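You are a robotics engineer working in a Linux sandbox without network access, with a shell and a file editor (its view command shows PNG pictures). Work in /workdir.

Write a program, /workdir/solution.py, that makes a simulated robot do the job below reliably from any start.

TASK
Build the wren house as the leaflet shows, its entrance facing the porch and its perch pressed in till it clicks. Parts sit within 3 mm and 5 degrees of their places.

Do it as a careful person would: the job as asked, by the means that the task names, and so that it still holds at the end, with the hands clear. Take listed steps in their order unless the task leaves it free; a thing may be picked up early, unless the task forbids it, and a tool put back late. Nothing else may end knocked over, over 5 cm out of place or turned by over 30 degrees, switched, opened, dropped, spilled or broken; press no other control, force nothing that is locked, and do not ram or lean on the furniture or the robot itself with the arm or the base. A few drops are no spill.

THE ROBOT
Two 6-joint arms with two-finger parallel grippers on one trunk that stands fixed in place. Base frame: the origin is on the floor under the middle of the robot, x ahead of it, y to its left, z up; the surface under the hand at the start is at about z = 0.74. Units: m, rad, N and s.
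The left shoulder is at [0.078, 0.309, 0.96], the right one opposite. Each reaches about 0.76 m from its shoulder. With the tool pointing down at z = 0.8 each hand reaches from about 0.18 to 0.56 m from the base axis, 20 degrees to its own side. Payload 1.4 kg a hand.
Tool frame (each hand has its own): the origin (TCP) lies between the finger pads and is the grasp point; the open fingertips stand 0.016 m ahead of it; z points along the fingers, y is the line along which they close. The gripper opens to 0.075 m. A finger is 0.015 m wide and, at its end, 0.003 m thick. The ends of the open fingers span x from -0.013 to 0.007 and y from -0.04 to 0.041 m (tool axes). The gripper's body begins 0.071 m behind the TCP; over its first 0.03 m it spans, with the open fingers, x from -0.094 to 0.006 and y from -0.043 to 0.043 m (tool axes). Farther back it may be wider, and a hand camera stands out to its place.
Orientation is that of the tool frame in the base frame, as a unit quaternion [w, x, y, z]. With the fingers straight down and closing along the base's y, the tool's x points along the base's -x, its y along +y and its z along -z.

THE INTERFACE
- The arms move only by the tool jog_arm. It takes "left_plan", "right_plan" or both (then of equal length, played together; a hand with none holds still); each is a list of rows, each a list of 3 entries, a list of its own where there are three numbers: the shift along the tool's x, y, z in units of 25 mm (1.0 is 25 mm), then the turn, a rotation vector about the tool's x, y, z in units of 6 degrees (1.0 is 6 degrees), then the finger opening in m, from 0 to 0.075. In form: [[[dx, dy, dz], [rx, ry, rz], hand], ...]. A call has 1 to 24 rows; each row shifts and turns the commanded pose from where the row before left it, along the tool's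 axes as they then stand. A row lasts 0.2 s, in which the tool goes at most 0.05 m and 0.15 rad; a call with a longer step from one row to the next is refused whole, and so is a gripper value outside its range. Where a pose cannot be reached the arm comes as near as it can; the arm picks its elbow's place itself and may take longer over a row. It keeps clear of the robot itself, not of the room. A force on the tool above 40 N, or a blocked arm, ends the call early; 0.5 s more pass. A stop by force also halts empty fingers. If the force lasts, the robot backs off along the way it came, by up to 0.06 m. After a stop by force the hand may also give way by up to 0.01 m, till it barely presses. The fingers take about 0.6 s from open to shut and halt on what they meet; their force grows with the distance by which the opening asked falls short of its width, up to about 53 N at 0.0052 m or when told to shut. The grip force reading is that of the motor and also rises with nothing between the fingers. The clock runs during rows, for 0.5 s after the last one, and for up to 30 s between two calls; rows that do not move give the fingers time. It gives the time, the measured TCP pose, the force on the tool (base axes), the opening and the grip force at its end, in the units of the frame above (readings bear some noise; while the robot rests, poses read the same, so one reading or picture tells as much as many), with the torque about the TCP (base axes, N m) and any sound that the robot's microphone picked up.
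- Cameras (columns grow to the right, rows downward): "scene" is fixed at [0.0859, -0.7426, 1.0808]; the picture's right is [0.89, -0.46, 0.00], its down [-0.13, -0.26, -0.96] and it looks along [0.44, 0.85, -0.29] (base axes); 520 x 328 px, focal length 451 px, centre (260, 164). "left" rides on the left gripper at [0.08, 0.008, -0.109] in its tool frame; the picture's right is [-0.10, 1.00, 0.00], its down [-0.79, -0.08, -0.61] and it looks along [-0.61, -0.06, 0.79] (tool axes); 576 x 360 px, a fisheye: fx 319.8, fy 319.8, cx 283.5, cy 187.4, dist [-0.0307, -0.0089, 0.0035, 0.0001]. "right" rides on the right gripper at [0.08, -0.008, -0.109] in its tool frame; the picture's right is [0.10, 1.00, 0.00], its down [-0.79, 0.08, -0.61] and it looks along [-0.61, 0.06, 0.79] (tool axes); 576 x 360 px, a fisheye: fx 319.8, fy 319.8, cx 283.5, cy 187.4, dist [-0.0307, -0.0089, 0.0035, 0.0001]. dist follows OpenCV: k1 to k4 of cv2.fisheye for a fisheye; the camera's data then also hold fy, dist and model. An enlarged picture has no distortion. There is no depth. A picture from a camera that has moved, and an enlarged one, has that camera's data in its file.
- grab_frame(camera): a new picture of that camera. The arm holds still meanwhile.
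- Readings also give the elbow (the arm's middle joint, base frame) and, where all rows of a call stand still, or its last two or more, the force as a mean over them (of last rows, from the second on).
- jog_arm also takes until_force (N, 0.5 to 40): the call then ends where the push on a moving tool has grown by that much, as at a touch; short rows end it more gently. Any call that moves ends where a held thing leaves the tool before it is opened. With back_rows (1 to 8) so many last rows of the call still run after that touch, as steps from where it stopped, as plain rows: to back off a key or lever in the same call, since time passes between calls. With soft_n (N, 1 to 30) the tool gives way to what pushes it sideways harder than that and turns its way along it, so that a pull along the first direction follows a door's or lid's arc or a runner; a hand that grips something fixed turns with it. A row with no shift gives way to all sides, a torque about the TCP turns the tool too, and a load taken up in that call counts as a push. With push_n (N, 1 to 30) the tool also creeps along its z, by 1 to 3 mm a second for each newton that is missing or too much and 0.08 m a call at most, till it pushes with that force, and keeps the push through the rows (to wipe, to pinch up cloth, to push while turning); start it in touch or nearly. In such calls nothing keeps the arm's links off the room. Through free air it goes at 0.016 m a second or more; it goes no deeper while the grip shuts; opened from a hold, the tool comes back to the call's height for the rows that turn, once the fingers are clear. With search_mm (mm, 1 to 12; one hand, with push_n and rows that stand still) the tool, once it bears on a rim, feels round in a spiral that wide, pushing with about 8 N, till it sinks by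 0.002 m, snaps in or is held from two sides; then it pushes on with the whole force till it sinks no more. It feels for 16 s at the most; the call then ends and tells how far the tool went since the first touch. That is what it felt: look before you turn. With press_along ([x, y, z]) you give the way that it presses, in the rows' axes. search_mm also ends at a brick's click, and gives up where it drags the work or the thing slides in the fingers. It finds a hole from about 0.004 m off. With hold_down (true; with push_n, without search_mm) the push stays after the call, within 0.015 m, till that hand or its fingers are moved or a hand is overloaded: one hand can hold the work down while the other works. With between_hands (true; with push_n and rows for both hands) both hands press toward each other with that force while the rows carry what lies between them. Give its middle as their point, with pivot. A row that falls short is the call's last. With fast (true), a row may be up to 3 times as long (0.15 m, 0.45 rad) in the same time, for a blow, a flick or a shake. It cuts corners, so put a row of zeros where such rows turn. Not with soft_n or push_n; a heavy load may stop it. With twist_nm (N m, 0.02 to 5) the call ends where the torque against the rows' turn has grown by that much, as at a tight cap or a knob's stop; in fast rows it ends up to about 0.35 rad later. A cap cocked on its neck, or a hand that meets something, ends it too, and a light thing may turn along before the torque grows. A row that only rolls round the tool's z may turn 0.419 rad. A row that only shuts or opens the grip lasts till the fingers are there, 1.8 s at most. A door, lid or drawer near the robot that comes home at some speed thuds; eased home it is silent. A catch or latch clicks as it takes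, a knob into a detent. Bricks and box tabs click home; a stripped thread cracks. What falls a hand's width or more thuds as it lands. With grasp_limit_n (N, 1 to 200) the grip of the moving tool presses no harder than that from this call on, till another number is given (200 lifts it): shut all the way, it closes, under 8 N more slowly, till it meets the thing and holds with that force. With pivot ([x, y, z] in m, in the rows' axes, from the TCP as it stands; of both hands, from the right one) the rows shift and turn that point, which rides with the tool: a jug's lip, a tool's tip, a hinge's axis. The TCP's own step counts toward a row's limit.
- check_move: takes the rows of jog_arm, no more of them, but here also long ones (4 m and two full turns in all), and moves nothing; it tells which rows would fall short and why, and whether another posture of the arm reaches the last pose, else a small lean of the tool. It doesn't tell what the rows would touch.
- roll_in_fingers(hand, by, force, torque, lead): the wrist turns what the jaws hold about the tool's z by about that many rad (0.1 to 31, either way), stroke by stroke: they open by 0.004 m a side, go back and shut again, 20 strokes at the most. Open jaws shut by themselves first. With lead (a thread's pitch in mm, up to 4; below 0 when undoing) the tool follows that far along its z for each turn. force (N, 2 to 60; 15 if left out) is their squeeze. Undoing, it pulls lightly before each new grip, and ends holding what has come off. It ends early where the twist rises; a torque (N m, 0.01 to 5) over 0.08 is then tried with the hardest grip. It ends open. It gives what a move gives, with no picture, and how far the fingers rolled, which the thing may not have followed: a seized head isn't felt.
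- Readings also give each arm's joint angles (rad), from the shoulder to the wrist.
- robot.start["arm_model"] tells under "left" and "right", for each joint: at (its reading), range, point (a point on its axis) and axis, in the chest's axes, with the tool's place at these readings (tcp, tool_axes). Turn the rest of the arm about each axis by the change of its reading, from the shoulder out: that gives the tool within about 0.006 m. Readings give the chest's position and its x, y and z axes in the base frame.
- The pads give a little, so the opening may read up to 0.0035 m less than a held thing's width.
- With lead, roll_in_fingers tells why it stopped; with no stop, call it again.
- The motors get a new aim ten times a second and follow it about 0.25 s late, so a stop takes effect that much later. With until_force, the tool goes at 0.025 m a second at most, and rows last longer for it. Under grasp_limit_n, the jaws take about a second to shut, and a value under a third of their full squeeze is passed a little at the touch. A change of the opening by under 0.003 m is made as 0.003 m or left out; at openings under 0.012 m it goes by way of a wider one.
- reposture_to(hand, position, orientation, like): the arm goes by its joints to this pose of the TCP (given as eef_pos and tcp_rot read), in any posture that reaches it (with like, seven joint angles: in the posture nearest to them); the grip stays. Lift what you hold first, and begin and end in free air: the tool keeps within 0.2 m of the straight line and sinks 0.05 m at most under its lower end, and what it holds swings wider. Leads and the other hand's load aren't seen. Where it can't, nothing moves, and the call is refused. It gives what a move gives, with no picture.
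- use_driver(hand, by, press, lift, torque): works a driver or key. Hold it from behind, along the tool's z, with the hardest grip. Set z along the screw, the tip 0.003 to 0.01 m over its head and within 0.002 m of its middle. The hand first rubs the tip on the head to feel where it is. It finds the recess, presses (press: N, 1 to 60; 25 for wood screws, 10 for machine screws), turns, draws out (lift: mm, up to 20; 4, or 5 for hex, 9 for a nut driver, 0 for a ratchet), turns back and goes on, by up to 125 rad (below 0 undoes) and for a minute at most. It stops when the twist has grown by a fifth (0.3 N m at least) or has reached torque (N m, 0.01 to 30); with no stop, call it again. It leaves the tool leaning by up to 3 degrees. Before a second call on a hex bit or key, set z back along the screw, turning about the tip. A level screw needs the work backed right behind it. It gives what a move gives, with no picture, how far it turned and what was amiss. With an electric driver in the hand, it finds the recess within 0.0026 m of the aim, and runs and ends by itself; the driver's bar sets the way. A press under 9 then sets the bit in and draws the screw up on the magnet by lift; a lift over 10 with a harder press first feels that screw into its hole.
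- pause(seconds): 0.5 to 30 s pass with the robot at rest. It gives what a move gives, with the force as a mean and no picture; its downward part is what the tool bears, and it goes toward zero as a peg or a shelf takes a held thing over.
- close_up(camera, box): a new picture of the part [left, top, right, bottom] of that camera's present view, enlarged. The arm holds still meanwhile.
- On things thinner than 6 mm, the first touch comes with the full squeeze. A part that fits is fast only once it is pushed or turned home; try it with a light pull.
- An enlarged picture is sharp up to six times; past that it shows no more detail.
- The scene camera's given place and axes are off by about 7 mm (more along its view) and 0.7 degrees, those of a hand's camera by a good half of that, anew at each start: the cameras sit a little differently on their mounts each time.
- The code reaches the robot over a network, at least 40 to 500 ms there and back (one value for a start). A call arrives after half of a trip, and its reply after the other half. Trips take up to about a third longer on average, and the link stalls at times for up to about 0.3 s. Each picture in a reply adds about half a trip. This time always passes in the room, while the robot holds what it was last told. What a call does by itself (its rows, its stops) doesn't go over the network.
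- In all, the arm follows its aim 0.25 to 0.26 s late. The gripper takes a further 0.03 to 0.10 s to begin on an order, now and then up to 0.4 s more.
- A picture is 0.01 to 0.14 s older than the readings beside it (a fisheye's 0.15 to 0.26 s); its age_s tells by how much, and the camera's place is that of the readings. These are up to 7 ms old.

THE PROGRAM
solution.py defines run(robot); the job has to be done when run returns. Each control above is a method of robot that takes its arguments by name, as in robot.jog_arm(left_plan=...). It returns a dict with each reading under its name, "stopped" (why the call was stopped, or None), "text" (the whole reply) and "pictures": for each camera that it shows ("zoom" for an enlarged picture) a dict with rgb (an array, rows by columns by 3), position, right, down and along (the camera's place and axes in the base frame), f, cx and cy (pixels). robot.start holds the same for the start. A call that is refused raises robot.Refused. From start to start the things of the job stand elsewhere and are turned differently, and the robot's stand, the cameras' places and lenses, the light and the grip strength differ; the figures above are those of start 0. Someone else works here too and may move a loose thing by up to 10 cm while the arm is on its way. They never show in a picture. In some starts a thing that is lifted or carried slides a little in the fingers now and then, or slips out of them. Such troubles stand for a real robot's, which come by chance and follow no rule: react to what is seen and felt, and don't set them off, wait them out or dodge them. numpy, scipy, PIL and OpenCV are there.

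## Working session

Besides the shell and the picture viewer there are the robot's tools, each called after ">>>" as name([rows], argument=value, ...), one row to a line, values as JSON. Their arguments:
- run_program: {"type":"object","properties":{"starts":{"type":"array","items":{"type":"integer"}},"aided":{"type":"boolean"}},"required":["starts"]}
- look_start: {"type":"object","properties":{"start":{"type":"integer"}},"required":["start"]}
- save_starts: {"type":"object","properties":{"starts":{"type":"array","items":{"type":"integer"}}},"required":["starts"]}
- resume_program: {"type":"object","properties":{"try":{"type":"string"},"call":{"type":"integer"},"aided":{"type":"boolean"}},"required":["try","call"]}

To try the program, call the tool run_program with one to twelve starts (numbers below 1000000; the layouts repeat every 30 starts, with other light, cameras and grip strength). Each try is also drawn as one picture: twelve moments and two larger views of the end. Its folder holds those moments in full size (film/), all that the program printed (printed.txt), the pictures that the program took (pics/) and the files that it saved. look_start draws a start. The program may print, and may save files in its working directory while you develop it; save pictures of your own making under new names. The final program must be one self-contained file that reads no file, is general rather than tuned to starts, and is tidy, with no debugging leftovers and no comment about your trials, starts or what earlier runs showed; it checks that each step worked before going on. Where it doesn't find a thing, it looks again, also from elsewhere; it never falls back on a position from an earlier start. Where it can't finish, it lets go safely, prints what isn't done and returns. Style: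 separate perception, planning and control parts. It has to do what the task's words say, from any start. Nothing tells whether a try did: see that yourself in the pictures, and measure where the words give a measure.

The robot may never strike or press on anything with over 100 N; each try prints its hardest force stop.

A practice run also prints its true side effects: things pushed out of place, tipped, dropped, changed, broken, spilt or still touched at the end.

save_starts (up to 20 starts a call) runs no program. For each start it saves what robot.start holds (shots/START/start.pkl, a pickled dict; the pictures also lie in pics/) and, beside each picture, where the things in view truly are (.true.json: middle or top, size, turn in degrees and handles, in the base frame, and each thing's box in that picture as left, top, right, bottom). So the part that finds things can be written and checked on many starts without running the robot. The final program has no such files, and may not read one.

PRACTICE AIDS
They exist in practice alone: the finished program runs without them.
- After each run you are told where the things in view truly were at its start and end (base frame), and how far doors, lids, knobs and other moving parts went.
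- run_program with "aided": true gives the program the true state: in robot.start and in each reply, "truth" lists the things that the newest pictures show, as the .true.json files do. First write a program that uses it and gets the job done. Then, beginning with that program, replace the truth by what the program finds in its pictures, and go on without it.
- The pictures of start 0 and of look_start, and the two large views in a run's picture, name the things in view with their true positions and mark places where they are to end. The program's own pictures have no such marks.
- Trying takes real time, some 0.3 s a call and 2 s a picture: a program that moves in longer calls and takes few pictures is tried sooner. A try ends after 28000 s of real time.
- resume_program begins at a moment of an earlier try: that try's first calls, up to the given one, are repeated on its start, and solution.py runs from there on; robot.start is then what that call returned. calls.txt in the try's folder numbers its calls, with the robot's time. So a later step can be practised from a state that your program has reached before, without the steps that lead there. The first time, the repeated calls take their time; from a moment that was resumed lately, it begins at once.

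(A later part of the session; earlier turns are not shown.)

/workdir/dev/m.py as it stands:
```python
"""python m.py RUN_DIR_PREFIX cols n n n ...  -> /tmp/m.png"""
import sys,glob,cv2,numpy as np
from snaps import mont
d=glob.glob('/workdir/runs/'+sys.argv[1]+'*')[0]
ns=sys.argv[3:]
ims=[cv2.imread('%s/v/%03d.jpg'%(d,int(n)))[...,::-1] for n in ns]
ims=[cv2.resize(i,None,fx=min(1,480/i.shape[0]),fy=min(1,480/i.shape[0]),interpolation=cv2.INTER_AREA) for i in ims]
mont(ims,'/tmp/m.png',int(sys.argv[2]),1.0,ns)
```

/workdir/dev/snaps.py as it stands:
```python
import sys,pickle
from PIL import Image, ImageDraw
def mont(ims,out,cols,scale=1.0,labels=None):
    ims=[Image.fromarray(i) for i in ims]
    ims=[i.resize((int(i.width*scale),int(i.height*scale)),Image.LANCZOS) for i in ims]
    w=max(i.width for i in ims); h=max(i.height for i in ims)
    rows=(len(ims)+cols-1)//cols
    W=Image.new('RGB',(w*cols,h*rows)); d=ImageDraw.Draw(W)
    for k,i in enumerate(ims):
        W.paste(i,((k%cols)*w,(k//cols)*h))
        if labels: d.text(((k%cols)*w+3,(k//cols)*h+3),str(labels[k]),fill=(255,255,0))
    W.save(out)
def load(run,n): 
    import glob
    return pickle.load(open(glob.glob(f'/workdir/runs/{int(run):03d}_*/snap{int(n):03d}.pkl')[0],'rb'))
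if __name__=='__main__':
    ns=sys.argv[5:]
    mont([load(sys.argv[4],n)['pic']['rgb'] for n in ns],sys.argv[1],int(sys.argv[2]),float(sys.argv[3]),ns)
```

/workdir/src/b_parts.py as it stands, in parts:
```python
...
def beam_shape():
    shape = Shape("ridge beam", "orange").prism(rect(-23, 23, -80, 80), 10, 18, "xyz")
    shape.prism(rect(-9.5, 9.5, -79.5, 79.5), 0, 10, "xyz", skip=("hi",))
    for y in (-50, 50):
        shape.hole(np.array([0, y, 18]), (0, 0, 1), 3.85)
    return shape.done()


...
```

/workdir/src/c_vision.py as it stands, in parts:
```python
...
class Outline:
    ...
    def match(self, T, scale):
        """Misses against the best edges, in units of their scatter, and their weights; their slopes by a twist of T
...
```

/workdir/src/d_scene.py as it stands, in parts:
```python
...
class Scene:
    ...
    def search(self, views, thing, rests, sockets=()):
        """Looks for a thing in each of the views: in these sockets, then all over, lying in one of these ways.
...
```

View /tmp/m.png

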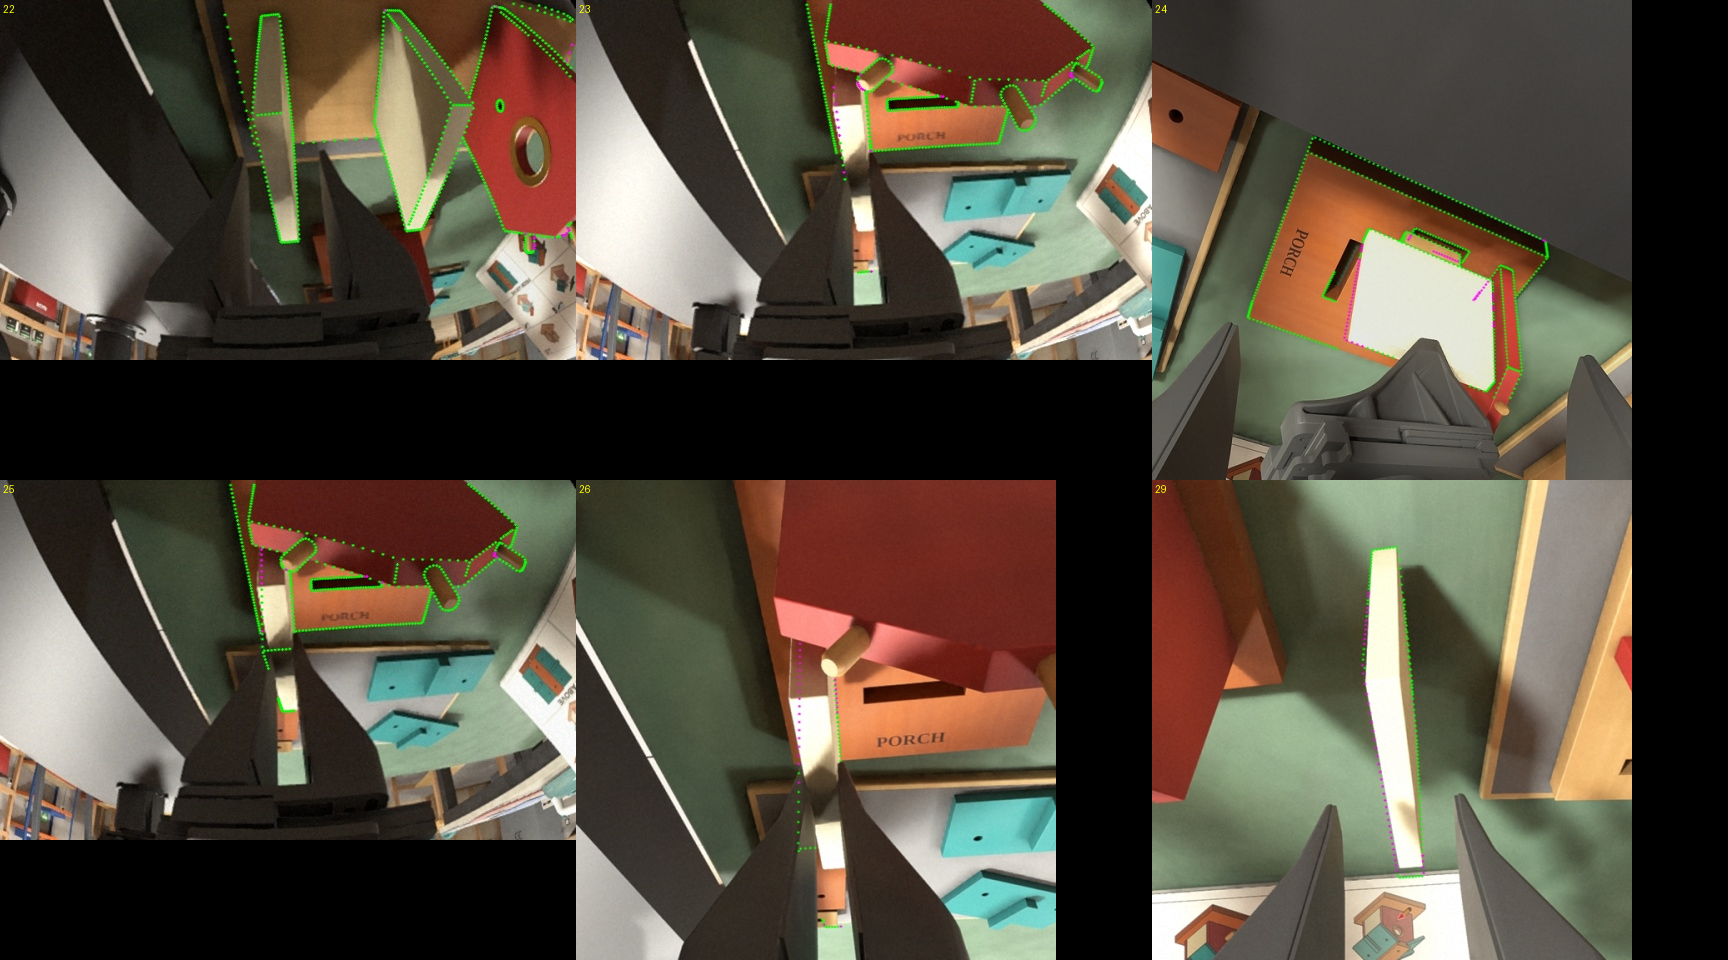

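```bash
cd /workdir; grep -n "" runs/030_start182/log.txt | awk '/v058/,/v081/' | cut -c1-190 | sed 's/  */ /g'; cd dev; python m.py 030_start182 4 60 61 62 63 64 68 69 70
```

```text
296: v058l sight roof panel ok 0.77/186 [ 0.7 -0.3 0.6 -0.2 -0.2 -0. ] s3
297: l p[ 372.1 -148. 779.9] lag[-1.1 1. 1.9 -0. -0.1 -0.2] F[-1.4 1.7 -0.4] gap 75.0 
298: v059l sight roof panel ok 0.68/168 [ 0. 0.4 0.6 0. -0.1 0. ] s2
299: l p[ 372.7 -150.5 778. ] lag[-3.6 -1.6 -0. 0. -0.3 -0.2] F[-0.7 1. 5.1] gap 75.0 
300: l p[ 372.5 -150.5 777.1] lag[-2.9 -1.6 0.5 0.3 -0.7 -0.4] F[0.5 0.3 6.2] gap 74.8 
301: l p[ 371.6 -150.9 776.9] lag[-2.1 -2.2 0.2 0.2 -0.7 -0.5] F[-1.3 4.2 5.5] gap 75.0 
302: l p[ 370.9 -150.9 776.1] lag[-1.1 -2.3 0.5 0.5 -0.6 -0.5] F[ 1.2 -1.5 7.3] gap 75.0 
303: l p[ 372.1 -150.5 777. ] lag[-2.6 -1.7 0.4 0.3 -0.3 -0.4] F[-0.1 -0.7 8.7] gap 75.0 
304: l p[ 371.8 -150.5 776.6] lag[-2. -1.7 0.6 0.5 -0.4 -0.6] F[ 2.3 -2.1 4. ] gap 75.0 
305: l p[ 371.4 -150.1 775.9] lag[-1.3 -1.4 0.9 0.4 -0.6 -0.5] F[ 1.6 -1.8 6.7] gap 75.0 
306: l p[ 370.7 -149.6 777. ] lag[-0. 0.4 -1.4 -0.2 0.1 0.2] F[ 0.8 -0.2 8.2] gap 59.0 
307: 301.9 #178 WITHDRAW left
308: l p[ 363.2 -138.3 787. ] lag[13. 10.4 3.1 -2.2 2.6 2.4] F[-0.7 -0.2 -1.7] gap 59.0 
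309: 303.3 #179 DELIVER roof panel
310: l p[440. 110.4 916.5] lag[-22.6 -5.5 -3.3 -1.5 -0.7 -1.9] F[ 2. -0.6 -0.6] gap 59.0 
311: l p[429.6 121. 901.2] lag[-2.4 0.6 0.1 0.2 1. -0.2] F[ 0.8 0.3 -0.2] gap 59.0 
312: v060l sight floor ok 0.63/63 [-0.9 0.1 0.1 0. 0.1 -0.1] s1
313: v060l sight roof panel FAIL 0.70/150 
314: 312.3 #182 WATCH right roof panel
315: r p[ 245.8 -410.7 1005.8] lag[ 0.1 -0. -0. 0. -0. -0.1] F[ 0. -0.3 0.2] gap 75.0 
316: r p[ 335.6 10.2 1007.3] lag[-2.1 1.6 0.3 -0.2 -0.1 0.2] F[-1.4 -1.3 -0.6] gap 75.0 
317: v061r sight floor ok 0.93/376 [ 0.4 -1.8 1.3 -0.1 -0.1 -0.1] s7
318: v061r sight roof panel ok 0.92/160 [-0.6 -3.6 -1.2 -0.9 1.1 0. ] s5
319: v062l sight floor ok 0.83/59 [-0.1 -0.1 -0.1 -0. 0. -0. ] s0
320: v062l sight roof panel FAIL 0.64/138 
321: l p[424.5 116.9 890.2] lag[ 0.7 1.8 0.6 0.3 0.5 -0.1] F[ 1.8 -0.2 -0.2] gap 59.0 
322: 321.7 #187 INSERT 
323: v063r sight floor ok 0.91/363 [-0.2 0. 0.1 0. 0. 0. ] s1
324: v063r sight roof panel ok 0.85/154 [-0.1 0.4 -0.2 0. 0.2 -0.5] s5
325: v064l sight floor ok 0.67/69 [-0.4 -1. 0.3 -0.1 0. -0. ] s4
326: v064l sight roof panel FAIL 0.64/135 
327: l p[421.6 115. 890.4] lag[-0.6 -1.2 0.4 -0.1 -0.3 0.1] F[ 2.5 0.4 -0.8] gap 59.0 
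328: l p[422.5 115.1 891.3] lag[-1.6 -1.1 -0.3 -0.1 -0.2 0. ] F[-2.7 0.3 -0.7] gap 59.0 
329: l p[422.2 116.9 889.5] lag[ 0.4 0.5 -0.5 0. 0.2 0.1] F[-2.4 0.2 -0.6] gap 59.0 
330: l p[422. 115.7 889.3] lag[-0. -0.1 0.6 0.2 -0. 0. ] F[-1.2 0.4 -1.1] gap 59.0 
331: l p[421.6 114.2 888.9] lag[ -9.7 -1. -10.9 0.2 -1.1 0.1] F[-0.1 0.4 -0.4] gap 59.0 U stopped in row 5 (left hand): the force on the tool changed by as much 
332: => depth -1.6 of 12 offsets [ 0.7 2. 11.7 0.9 1.9 13.6]
333: l p[421.7 118.2 891.3] lag[ 2.3 -0.3 -0.2 -0.2 1.1 -0.1] F[-2.7 -0.7 -0.6] gap 59.0 
334: v065r sight floor ok 0.93/365 [-0.7 -0.2 0.3 -0. -0.1 0. ] s4
335: v065r sight roof panel ok 0.93/170 [ 1. -2.2 0.5 -1.6 -0.1 -0.4] s4
336: v066l sight floor ok 0.80/63 [-0.1 0. 0.1 0. 0. -0. ] s0
337: v066l sight roof panel FAIL 0.56/101 
338: l p[422.6 115.7 886.6] lag[ 1.6 2.1 0.6 -0.7 0.3 -0. ] F[ 1.4 -0.5 -0.5] gap 59.0 
339: l p[422.3 115.1 888.2] lag[ 0.7 0.7 -0. 0.3 0. 0.1] F[-2.5 0. -1.5] gap 59.0 
340: l p[423.7 114.4 889.5] lag[-1.3 0.6 -0.4 0.2 -0.1 0.1] F[-1.3 -0.4 -0.7] gap 59.0 
341: l p[422.3 113.9 888.2] lag[ 0.1 0.2 0.9 0.1 -0.2 -0.1] F[2.2 0.7 0. ] gap 59.0 
342: l p[422.7 111.6 888. ] lag[-10.9 -0.7 -9.9 -0. -1.2 0. ] F[-3. 0.2 -0.7] gap 59.0 U stopped in row 5 (left hand): the force on the tool changed by as much 
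343: => depth -1.7 of 12 offsets [ 0.4 3.2 11.5 0.4 3.2 13.7]
344: l p[421.8 116.5 890.7] lag[ 2.4 -0.4 -0.2 -0.3 1.5 -0.2] F[-2.6 -0.8 -1.3] gap 59.0 
345: v067r sight floor ok 0.93/360 [-0. -0. 0.2 -0. -0. 0. ] s2
346: v067r sight roof panel ok 0.96/170 [ 0.4 -1.1 0.2 -1.8 -0.1 -0.1] s1
347: v068l sight floor ok 0.80/64 [-0.2 -0.1 0.1 -0. 0. -0. ] s0
348: v068l sight roof panel FAIL 0.55/123 
349: l p[423.4 116.6 886.3] lag[ 0.8 2.3 0.3 -0.4 0.3 -0.1] F[ 0.8 -0.4 -0.9] gap 59.0 
350: l p[423.3 115.8 888.7] lag[-0.8 0.4 -0.7 -0.1 0.1 -0. ] F[-1.1 0.3 -1.2] gap 59.0 
351: l p[417. 111. 876.2] lag[-2.2 1.2 -1.1 -0.1 -0.6 0.2] F[4.2 1.5 3.2] gap 59.0 U 
352: => depth 11.3 of 12 offsets [-2.5 0.3 -0.4 -2.3 0.3 0.7]
353: 345.8 #208 RELEASE roof panel
354: l p[417.2 110.9 876.3] lag[-0.2 0. 0. 0. -0. 0.1] F[ 0.1 -0. 0.4] gap 72.9 
355: 347.4 #209 WITHDRAW left
356: l p[414.9 110.7 912. ] lag[ 1.7 -1.6 0.4 0.1 0.1 0.1] F[ 0.3 -0.2 -1.6] gap 72.9 
357: 349.4 #210 CHECK roof panel 
358: v069r sight floor ok 0.75/205 [-6.2 0.3 1.3 -0.1 -0.4 -0.2] s43
359: v069r sight roof panel ok 0.48/96 [ 1. 0.8 -1.8 0. -0.1 -0.5] s1
360: v070l sight floor FAIL 0.34/82 
361: v070l sight roof panel FAIL 0.63/127 
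362:!! the roof panel sits 5.6 mm and 0.5 degrees off its place
363: 349.4 #212 WITHDRAW left
364: 349.4 #212 WITHDRAW right
365: 349.4 #212 FETCH roof panel
366: 349.4 #212 TAKE roof panel grip[ 2.3 -0. 26.8 -171.7 0. 54.1]
367: r p[ 243. -410.9 1006.1] lag[ 1.8 -0.5 -0.1 0.2 -0. 0.2] F[ 2.2 -0.6 0.5] gap 75.0 
368: l p[414.3 111. 913.1] lag[ 0.5 -0.7 -0.5 0.1 0.3 -0.2] F[ 0.2 -0.1 -1.1] gap 34.0 
369: l p[406.1 100.4 922.9] lag[ 0.6 -0.3 -1. 0.2 0. 0.4] F[-1.8 0.5 0.2] gap 34.0 
370: v071l sight roof panel ok 0.89/260 [-3. -1.8 2.1 -0. 0.4 0.7] s19
371: l p[406.1 102.1 887. ] lag[ 1.4 0.3 -0.3 -0.3 -0. -0.2] F[-2.1 0.8 -0.3] gap 34.0 
372: v072l sight roof panel ok 0.88/245 [-0.3 -0.1 0.9 0.1 0.1 -0.1] s4
373: l p[405.9 102.1 884.6] lag[ 1.4 0.5 -2.8 0.4 0.7 -0.1] F[ 2.7 -1. 7.6] gap 34.0 
374: l p[406.5 102.8 883.9] lag[ 0.4 0.8 -2.1 0.2 0.2 -0.1] F[ 2.5 0.9 11.7] gap 34.0 
375: l p[407.5 102.5 883.2] lag[-0.4 0. -1.4 -0.2 -0.4 0.1] F[ 0. 3.1 12.9] gap 34.0 
376: l p[408.7 102.1 881.5] lag[-1.1 -0.9 0.3 0. 0.1 -0.1] F[ 3.5 0.6 15.3] gap 34.0 
377: l p[408.9 103.2 881.3] lag[-1.8 -0.1 0.5 0.3 -0.6 -0.1] F[ 3.2 0.7 15. ] gap 34.0 
378: l p[408.9 102.6 881.5] lag[-1.5 -0.7 0.2 -0. -0.4 0.1] F[ 1.5 3.3 13.2] gap 34.0 
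379: l p[409.5 103.7 881.1] lag[-1.1 0.6 0.4 -0.3 -0.5 0.1] F[ 2.8 3.5 13. ] gap 12.8 
380: 372.7 #225 WITHDRAW left
381: l p[422.3 110.1 900.5] lag[ 4.6 -1.3 7. -0.3 0.7 0. ] F[-2.7 0.5 -0.8] gap 12.8 
382: 374.3 #226 DELIVER roof panel
383: l p[418.8 110.2 903.9] lag[-1.3 0.2 2.4 -0.1 0.5 -0.1] F[ 1.5 -0.7 -1.2] gap 12.8 
384: v073l sight floor FAIL 0.73/110 
385: v073l sight roof panel ok 0.79/187 [ 0.2 2.7 -1.5 0.4 -1.3 -0.6] s15
386: 375.9 #228 WATCH right roof panel
387: r p[ 441.9 -13.4 1008.2] lag[-2.6 0.9 -3.4 -0.1 -0.4 0. ] F[-2. -0.8 -0.8] gap 75.0 
388: v074r sight floor ok 0.79/487 [ 5.1 -1.1 0.2 0.1 -0.1 0. ] s39
389: v074r sight roof panel ok 0.94/191 [ 1.4 -1.1 -2.8 -0.4 -0.1 0.5] s15
390: v075l sight floor ok 0.87/118 [ 4.1 -0.7 -0.6 -0.2 -0.1 -0.1] s41
391: v075l sight roof panel ok 0.80/191 [-0.3 0.1 0.8 -0. -0.1 -0.1] s7
392: l p[414.8 110.8 898.6] lag[ 1.1 0.6 -0.3 0.1 -0.1 0.2] F[ 1.2 -0.5 -0.2] gap 12.8 
393: 383.5 #232 INSERT 
394: v076r sight floor ok 0.81/439 [-2.8 0.7 0.5 0.3 0.4 0.1] s26
395: v076r sight roof panel ok 0.93/206 [-0.3 -0.1 -0.3 -0. 0.2 0.2] s2
396: v077l sight floor ok 0.93/115 [ 1.1 -0.2 -0.2 -0. -0.1 -0. ] s8
397: v077l sight roof panel ok 0.84/199 [ 0.7 0. -0.1 -0. -0.3 -0.1] s5
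398: l p[413.1 108.3 895.2] lag[ 0.8 -0.8 0.4 0.2 0.2 -0.1] F[-2.2 0.7 -1.5] gap 12.8 
399: l p[414. 109.1 895.6] lag[-0.3 -0.6 -0.1 0. -0. 0.1] F[-1.3 0.3 -1.7] gap 12.8 
400: l p[412.4 109.7 893.8] lag[ -8.7 0.9 -11. 0.2 -0.7 0.3] F[-2.8 1.1 -0.7] gap 12.9 U stopped in row 5 (left hand): the force on the tool changed by as much 
401: => depth -0.1 of 12 offsets [-1.2 -0.8 12. -0.5 -0.8 12.1]
402: l p[414.9 108.5 896.9] lag[ 1.1 -1.5 1.1 0.3 0.4 -0.1] F[-2. 1.8 -1.1] gap 12.9 
403: v078r sight floor ok 0.76/401 [-0.9 0. 0.2 -0. 0. 0.1] s1
404: v078r sight roof panel ok 0.92/205 [-0.1 -0.6 -0.6 -0.7 -0.4 0.3] s10
405: v079l sight floor ok 0.86/105 [ 1.8 0.1 -0.2 -0. -0.1 -0. ] s8
406: v079l sight roof panel ok 0.76/182 [ 1. -0.1 -0.2 -0.3 -0.3 -0.1] s13
407: l p[412.1 109.9 895.8] lag[ 0.7 1. -0.2 -0.1 0.3 -0.1] F[-0.3 0.9 -1.1] gap 12.8 
408: l p[413.5 109.3 896.8] lag[-0.4 -0.3 -1.2 0.1 0.1 -0.1] F[-0.6 0.4 -0.5] gap 12.8 
409: l p[407. 105.4 883.7] lag[-1.7 -0.2 -1.1 0. -0.8 0.1] F[4.9 0.6 4.8] gap 12.8 U 
410: => depth 11.9 of 12 offsets [-1.5 0.3 0.1 -1.4 0.3 0.1]
411: 395.7 #243 RELEASE roof panel
412: l p[407.3 105.3 884.3] lag[-0.2 -0.3 -0.5 0. -0. -0. ] F[-0.4 0.3 0.2] gap 26.9 
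413: 397.8 #244 WITHDRAW left
414: l p[406. 105.2 918. ] lag[ 1.7 0.6 2.4 -0.2 0.1 0. ] F[-0.9 0.4 -0.7] gap 26.9 
415: 399.6 #245 CHECK roof panel 
416: v080r sight floor ok 0.74/357 [-0.3 0.1 0.1 0. -0. 0.1] s1
417: v080r sight roof panel ok 0.91/213 [-2.2 0.1 -0. 0. 0. -0. ] s1
418: v081l sight floor ok 0.88/161 [ 2.1 -0.3 0.1 -0.1 -0.2 -0.2] s7
```

View /tmp/m.png

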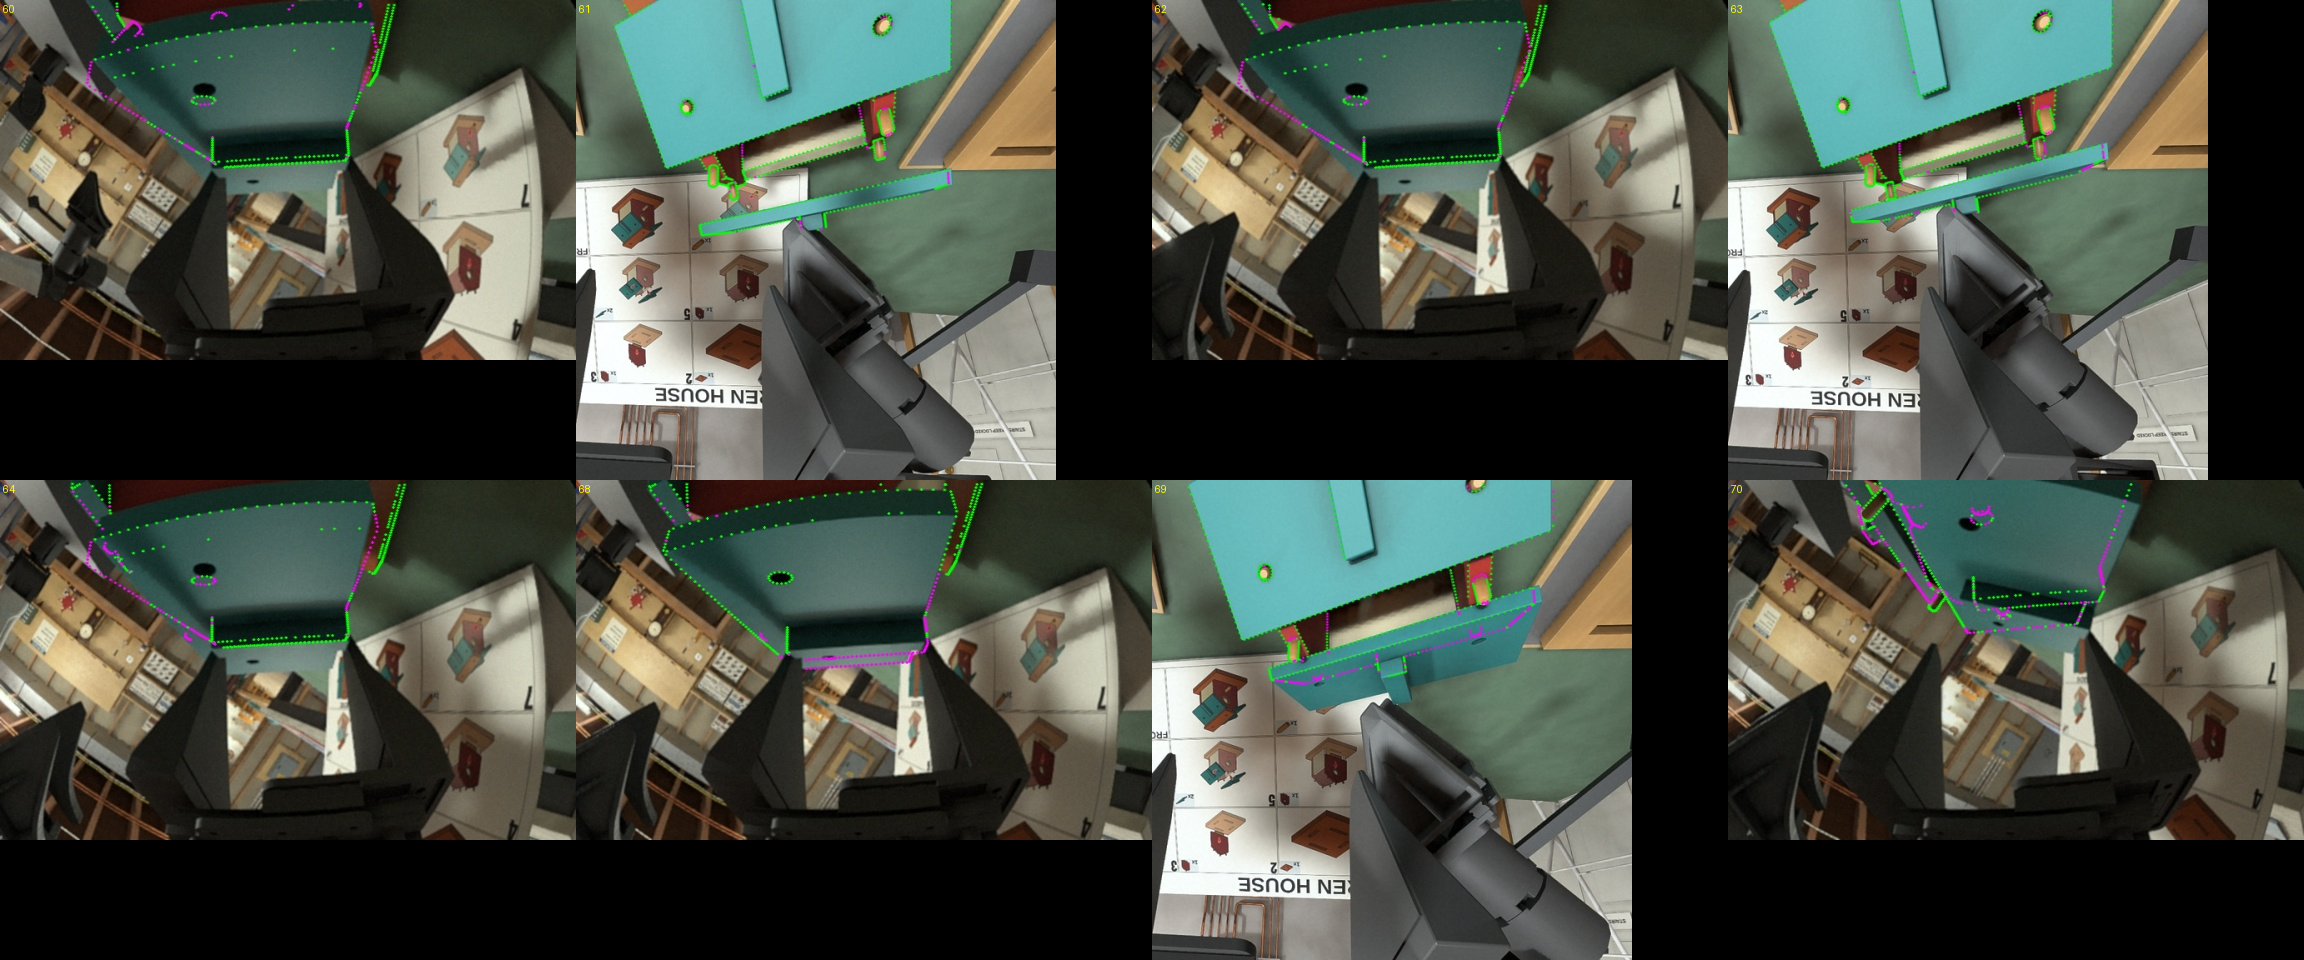

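```bash
cd /workdir; grep -n "" runs/030_start182/log.txt | sed -n '286,296p' | cut -c1-190 | sed 's/  */ /g';  grep -h "TAKE roof" runs/030*/log.txt | sed 's/.*grip//; s/  */ /g' | sort | uniq -c; grep -n "" runs/030_start126/log.txt | sed 's/  */ /g' | grep -B32 "roof panel sits" | cut -c1-150; cd dev; python m.py 030_start182 3 58 59 71
```

```text
286: 278.5 #163 CHECK roof panel 
287: v056l sight floor ok 0.84/465 [ 0.2 -0.1 0.2 -0. 0.1 0. ] s5
288: v056l sight roof panel ok 0.93/197 [ 0.1 -0.6 -0.5 -0.1 0.7 0.1] s0
289: v057r sight floor ok 0.80/157 [ 0.3 1.7 0.5 0.1 -0.1 0.2] s4
290: v057r sight roof panel ok 0.96/211 [-0. 1.1 1.5 -0.1 -0.1 0.1] s5
291: => placed roof panel [-0.1 0.2 0.8 -0.2 0.5 0.1]
292: 278.5 #165 FETCH roof panel
293: 278.5 #165 TAKE roof panel grip[ -9. -6.3 26.8 -107.3 107.3 33.8]
294: r p[ 246. -410.9 1005.9] lag[-0.8 -1.4 -0.5 0.1 -0.1 0.1] F[0.2 0. 1.1] gap 27.0 
295: l p[ 368. -146.3 802.8] lag[ 4.4 1.5 2.2 -0.4 0.8 0.3] F[-1.1 2. 0.5] gap 75.0 
296: v058l sight roof panel ok 0.77/186 [ 0.7 -0.3 0.6 -0.2 -0.2 -0. ] s3
      1 [ -1.7 -0. 27.2 -179. 0. 18.8]
      1 [ -9. -2.3 27.2 -121. 121. 12.7]
      1 [ -9. -4.6 27.3 -113.4 113.4 25.1]
      1 [ -9. -6.3 26.8 -107.3 107.3 33.8]
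      2 [ -9. -7.8 25.9 -100.8 100.8 41.8]
      1 [ -9. 0. 26.3 127.3 127.3 -0. ]
      3 [ -9. 7.8 25.9 100.8 100.8 -41.8]
      4 [ 2.3 -0. 26.8 -171.7 0. 54.1]
      3 [ 3.8 -0. 25.9 -166.3 0. 68.9]
      7 [ 8. 0. 26.3 0. 180. 0. ]
446: 424.2 #254 DELIVER roof panel
447: l p[439. 219.6 899.1] lag[ 0.9 -0.6 0.8 0.2 0.1 -0.3] F[-3.4 -0.6 -0.9] gap 58.8 stops so far: 1, the hardest at 42 N
448: l p[439. 219.7 898.7] lag[ 1.1 -0.3 1. 0.1 0.1 -0.4] F[-2.2 -0.8 -0.4] gap 58.8 stops so far: 1, the hardest at 42 N
449: v093l sight floor ok 0.77/138 [ 0.2 1. -0.9 0.1 -0. -0. ] s2
450: v093l sight roof panel ok 0.76/135 [ 0.2 -0.9 -1.1 -2.8 -0.1 0.1] s1
451: 431.5 #257 WATCH right roof panel
452: r p[ 243. -410. 1007.] lag[-0.5 0.6 0.1 -0.2 -0.1 0. ] F[ 0.2 -0.3 0.1] gap 75.0 stops so far: 1, the hardest at 42 N
453: r p[337.6 102.8 992.9] lag[-3.6 3.1 -0.6 0.2 -0.2 -0.3] F[-2. -1.8 -1.3] gap 75.0 stops so far: 1, the hardest at 42 N
454: v094r sight floor ok 0.87/522 [ 1. -0.1 2.5 0.4 -0.1 0. ] s28
455: v094r sight roof panel ok 0.96/162 [-0.1 -0.7 1.4 1.7 -0. 0.1] s8
456: v095l sight floor ok 0.75/147 [-0. -0. -0. -0. 0. 0.] s0
457: v095l sight roof panel ok 0.80/141 [ 1.2 -0.4 -0.3 -0.9 -2.3 -2.3] s48
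458: l p[435.7 217.2 889. ] lag[-0.1 1.8 1.5 -0.2 -0. 0.3] F[ 0.8 0.1 -1.9] gap 58.8 stops so far: 1, the hardest at 42 N
459: 441.0 #262 INSERT 
460: v096r sight floor ok 0.83/421 [-0. -0.1 0.5 0.1 0. -0. ] s8
461: v096r sight roof panel ok 0.81/165 [-0.4 -0.3 0.6 1.4 1. 1.3] s18
462: v097l sight floor ok 0.75/83 [ 0.1 -0.3 0.2 -0. 0. 0. ] s1
463: v097l sight roof panel ok 0.77/138 [ 0. 0. 0. -0.4 -0.2 -0.1] s16
464: l p[433.9 215. 888.8] lag[-1.9 -0.2 0.8 0.2 -0. -0.2] F[-2.3 0. -0.2] gap 58.8 stops so far: 1, the hardest at 42 N
465: l p[432.9 216.1 887. ] lag[ 0.4 0.3 1.1 -0.1 0.1 0.3] F[ 2.1 0.9 -0.3] gap 58.8 stops so far: 1, the hardest at 42 N
466: l p[432.8 217.1 887.9] lag[ 0.5 0.1 -0.3 0.3 0.1 0.1] F[-1.5 0. -0.8] gap 58.8 stops so far: 1, the hardest at 42 N
467: l p[424.4 212.7 877.2] lag[-1.9 -1.3 -0.6 -0.1 -0.7 -0.3] F[3.7 0.7 3.7] gap 58.8 U stops so far: 1, the hardest at 42 N
468: => depth 11.6 of 12 offsets [ 1.6 1.3 -0.8 1.2 1.3 0.4]
469: 447.9 #268 RELEASE roof panel
470: l p[424.6 212.7 877.5] lag[-0.3 -0.1 -0.2 0. -0. -0. ] F[0.3 0.3 0.3] gap 72.8 stops so far: 1, the hardest at 42 N
471: 449.9 #269 WITHDRAW left
472: l p[425.3 212.7 915.6] lag[ 0.6 1.6 1. -0.3 -0.2 0.4] F[ 0.2 0.3 -1.4] gap 72.8 stops so far: 1, the hardest at 42 N
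473: 451.7 #270 CHECK roof panel 
474: v098r sight floor ok 0.69/316 [-0.6 -0.1 2.8 0.3 -2.5 -0.2] s169
475: v098r sight roof panel ok 0.54/121 [ 2.8 -3. -1. -0.6 1.8 0.4] s4
476: v099l sight floor ok 0.54/120 [-1.1 0.1 -0.1 -0. 0.1 -0.1] s3
477: v099l sight roof panel ok 0.55/106 [-0.5 -0.6 -0.4 -0. 0. 0. ] s1
478:!! the roof panel sits 6.7 mm and 0.9 degrees off its place
```

View /tmp/m.png

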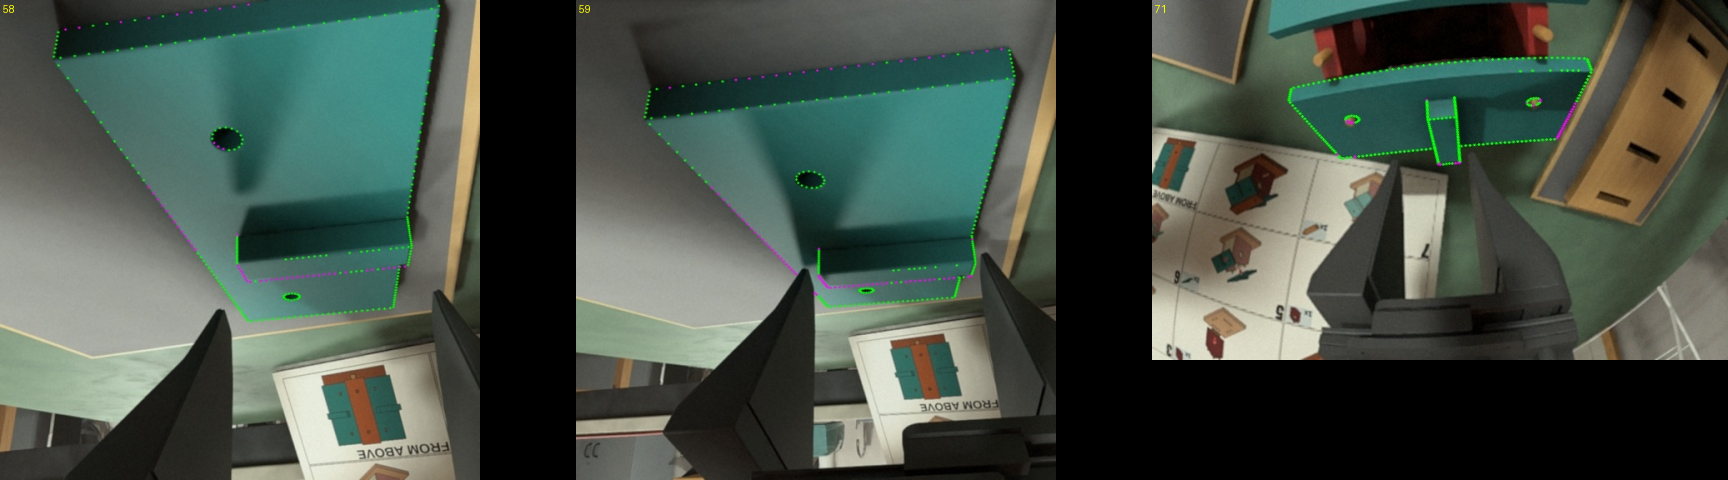

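```bash
cd /workdir; sed -n '306,311p' runs/030_start182/log.txt; sed -n '176,181p' runs/030_start182/calls.txt | cut -c1-400; python - <<'E'
import glob,re
for d in sorted(glob.glob('/workdir/runs/030*')):
    L=open(d+'/log.txt').read().split('\n')
    for i,l in enumerate(L):
        if 'WITHDRAW' in l and 'lag[' in L[i+1]:
            v=[abs(float(x)) for x in re.search(r'lag\[(.*?)\]',L[i+1])[1].split()]
            if max(v[:3])>5: print(d[-8:],l,re.sub(' +',' ',L[i+1])[:170])
E
```

```text
       l p[ 370.7 -149.6  777. ] lag[-0.   0.4 -1.4 -0.2  0.1  0.2] F[ 0.8 -0.2  8.2] gap 59.0   
 301.9 #178 WITHDRAW left
       l p[ 363.2 -138.3  787. ] lag[13.  10.4  3.1 -2.2  2.6  2.4] F[-0.7 -0.2 -1.7] gap 59.0   
 303.3 #179 DELIVER roof panel
       l p[440.  110.4 916.5] lag[-22.6  -5.5  -3.3  -1.5  -0.7  -1.9] F[ 2.  -0.6 -0.6] gap 59.0   
       l p[429.6 121.  901.2] lag[-2.4  0.6  0.1  0.2  1.  -0.2] F[ 0.8  0.3 -0.2] gap 59.0   
176 300.2 s jog_arm
177 301.9 s jog_arm
178 303.3 s jog_arm
179 310.9 s jog_arm
180 312.3 s jog_arm
181 312.6 s grab_frame
start126  147.9 #84 WITHDRAW left  l p[349.9 113.3 851.5] lag[-1.2 0.7 5.3 0.5 -0.1 0.7] F[-1.5 -2.5 -2.2] gap 9.0 
start126  262.3 #154 WITHDRAW left  l p[421. 185.5 855.4] lag[-5.2 3.2 7.2 0.1 -0.6 -0.2] F[-2.5 -1.2 -0.4] gap 9.0 stops so far: 1, the hardest at 42 N
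start127  372.9 #222 WITHDRAW left  l p[299.5 -77.2 780.8] lag[ 2.7 1.1 6.4 -0.6 0.6 0.2] F[-0.4 -0.4 -0.3] gap 10.6 
start130  396.5 #276 WITHDRAW right  r p[ 378.7 -106.7 785.6] lag[-5.1 -0.9 2. 0.2 -1.7 0.5] F[ 1.5 2.1 -0.9] gap 10.9 
start132  396.3 #250 WITHDRAW left  l p[ 328.8 -118.9 773.3] lag[ 0.8 -4.1 7.3 1.5 0. 0.3] F[-0.1 0.3 -0.9] gap 10.7 
start139  414.8 #274 WITHDRAW right  r p[ 331.9 -270.4 777.9] lag[-7.8 0.3 5.9 0.5 -2.4 2.3] F[-0.4 1.1 -0.5] gap 10.7 
start139  470.9 #312 WITHDRAW left  l p[341.1 175.8 827.4] lag[-2. -5.2 0.9 1.8 -0.1 0.5] F[ 0.4 -0.4 -1.6] gap 0.0 
start145  466.1 #272 WITHDRAW left  l p[ 276.8 -137.5 774.7] lag[-13.1 2.7 8.7 -0.6 -3.8 0.2] F[ 2.4 -2.8 -1. ] gap 10.8 
start153  336.8 #240 WITHDRAW left  l p[408.5 -88.1 768.8] lag[-6.1 -4.7 8.6 1. -1.3 0.3] F[ 0.4 -0.7 -1.3] gap 10.5 
start153  403.2 #279 WITHDRAW right  r p[382. -24.1 830.8] lag[-2.2 6.6 -0.1 -1.6 -0.5 0. ] F[ 1.1 1.1 -1.1] gap 0.0 
start182  301.9 #178 WITHDRAW left  l p[ 363.2 -138.3 787. ] lag[13. 10.4 3.1 -2.2 2.6 2.4] F[-0.7 -0.2 -1.7] gap 59.0 
start182  372.7 #225 WITHDRAW left  l p[422.3 110.1 900.5] lag[ 4.6 -1.3 7. -0.3 0.7 0. ] F[-2.7 0.5 -0.8] gap 12.8 
start182  511.9 #312 WITHDRAW right  r p[ 306.5 -281.1 782.6] lag[-5.2 -1.6 1.4 0.8 -1.7 0.7] F[ 1.1 1. -1.3] gap 10.7 
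start182  572.2 #349 WITHDRAW left  l p[340.3 150.6 840.8] lag[-1.9 -8.9 0.1 2.6 0.3 0.6] F[-0.8 0.1 -0.9] gap 0.0 
```

```bash
cd /workdir; cat > dev/takes.py <<'E'
import glob,re,sys,numpy as np
from scipy.spatial.transform import Rotation as R
rows=[]
for d in sorted(sum((glob.glob('/workdir/runs/'+p+'*') for p in sys.argv[1:]),[])):
    L=open(d+'/log.txt').read().split('\n')
    for i,l in enumerate(L):
        m=re.search(r'TAKE (.*) grip\[(.*)\]',l)
        if m:
            g=np.array(m[2].split(),float); Rm=R.from_rotvec(np.radians(g[3:])).as_matrix(); tilt=np.degrees(np.arcsin(Rm[2,0]))
            j=i+1
            while not re.match(r' *[\d.]+ #|!!',L[j]): j+=1
            seg=L[i+1:j]; k=max([n for n,s in enumerate(seg) if 'sight' in s],default=-1); mv=[s for s in seg[k+1:] if 'lag' in s]
            if len(mv)<2: continue
            F=np.array([re.search(r'F\[(.*?)\]',s)[1].split() for s in mv],float); lag=np.array([re.search(r'lag\[(.*?)\]',s)[1].split() for s in mv],float)
            up=lag[:-1,:3]@Rm[2]
            rows.append((m[1],round(tilt),abs(Rm[1,1])>0.7,d[-3:],len(mv)-1,F[-1,2],up.mean(),up.sum()))
for r in sorted(rows):
    if r[0] in('roof panel','perch','ridge beam','floor') : print('%s t%d %s %s n%d Fz%.0f up%.1f sum%.0f'%r, end=' | ' )
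E
python dev/takes.py 030 | sed 's/roof panel/pan/g; s/ridge beam/beam/g; s/True/Y/g; s/False/X/g'
```

```text
floor t0 X 126 n4 Fz-0 up-0.9 sum-4 | floor t0 X 129 n3 Fz1 up-0.2 sum-1 | floor t0 X 132 n4 Fz-2 up-0.4 sum-2 | floor t0 X 147 n3 Fz3 up-0.5 sum-1 | floor t0 Y 124 n2 Fz-2 up0.2 sum0 | floor t0 Y 145 n3 Fz0 up-0.4 sum-1 | floor t0 Y 153 n3 Fz-0 up-0.6 sum-2 | perch t-40 Y 182 n2 Fz0 up1.2 sum2 | perch t-34 Y 139 n1 Fz3 up-0.1 sum-0 | perch t-20 Y 132 n1 Fz6 up0.9 sum1 | perch t-20 Y 153 n1 Fz3 up-0.6 sum-1 | perch t0 Y 126 n4 Fz0 up-0.7 sum-3 | perch t0 Y 127 n4 Fz12 up0.7 sum3 | perch t0 Y 130 n1 Fz8 up-0.2 sum-0 | perch t0 Y 130 n2 Fz0 up0.5 sum1 | perch t0 Y 139 n1 Fz1 up-0.7 sum-1 | perch t0 Y 147 n3 Fz0 up-0.1 sum-0 | perch t10 X 124 n1 Fz2 up0.0 sum0 | perch t10 X 145 n1 Fz3 up0.8 sum1 | perch t25 Y 132 n3 Fz6 up-0.0 sum-0 | perch t25 Y 153 n5 Fz6 up0.3 sum1 | perch t26 Y 130 n1 Fz1 up-0.5 sum-1 | perch t26 Y 130 n2 Fz0 up0.6 sum1 | perch t27 Y 145 n7 Fz8 up2.0 sum14 | perch t31 Y 139 n4 Fz22 up2.2 sum9 | perch t32 Y 124 n3 Fz1 up-0.5 sum-1 | perch t32 Y 127 n4 Fz2 up1.1 sum5 | perch t32 Y 130 n4 Fz5 up1.2 sum5 | perch t37 Y 126 n4 Fz7 up1.3 sum5 | perch t37 Y 129 n2 Fz2 up0.7 sum1 | perch t37 Y 147 n2 Fz2 up0.9 sum2 | perch t37 Y 182 n4 Fz4 up1.0 sum4 | beam t-35 X 147 n4 Fz-0 up-0.5 sum-2 | beam t-25 X 126 n3 Fz-0 up-1.2 sum-4 | beam t-25 X 130 n3 Fz0 up-0.6 sum-2 | beam t-25 X 132 n3 Fz1 up-0.2 sum-1 | beam t-25 X 139 n3 Fz-0 up-1.5 sum-4 | beam t-25 X 153 n4 Fz0 up-0.4 sum-2 | beam t-25 X 182 n2 Fz2 up-0.1 sum-0 | beam t-12 X 124 n4 Fz0 up-0.1 sum-1 | beam t-12 X 127 n3 Fz-0 up-0.5 sum-1 | beam t-12 X 129 n1 Fz-0 up-0.5 sum-1 | beam t-12 X 145 n2 Fz0 up-0.1 sum-0 | pan t-45 X 124 n1 Fz1 up-1.0 sum-1 | pan t-45 X 126 n3 Fz1 up-0.1 sum-0 | pan t-45 X 127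 n1 Fz4 up0.6 sum1 | pan t-45 X 132 n2 Fz2 up-0.0 sum-0 | pan t-45 X 153 n1 Fz1 up-0.4 sum-0 | pan t-45 Y 130 n2 Fz1 up0.0 sum0 | pan t-45 Y 139 n2 Fz2 up-1.0 sum-2 | pan t-45 Y 147 n3 Fz1 up-0.4 sum-1 | pan t-35 X 182 n7 Fz8 up0.9 sum6 | pan t-35 Y 126 n2 Fz0 up-0.3 sum-1 | pan t-35 Y 129 n1 Fz2 up0.4 sum0 | pan t-35 Y 145 n1 Fz5 up-0.1 sum-0 | pan t-35 Y 182 n6 Fz13 up1.0 sum6 | pan t-25 X 130 n1 Fz2 up-0.4 sum-0 | pan t-12 X 153 n5 Fz2 up0.4 sum2 | pan t-12 Y 124 n2 Fz1 up-0.8 sum-2 | pan t0 X 139 n2 Fz1 up-0.1 sum-0 | pan t0 Y 126 n1 Fz1 up-0.9 sum-1 | pan t0 Y 127 n2 Fz1 up0.1 sum0 | pan t0 Y 129 n3 Fz1 up-0.3 sum-1 | pan t0 Y 132 n1 Fz3 up0.1 sum0 | pan t0 Y 145 n1 Fz1 up-0.3 sum-0 | pan t0 Y 147 n2 Fz0 up-0.2 sum-0 | pan t0 Y 182 n3 Fz1 up-0.5 sum-2 | 
```

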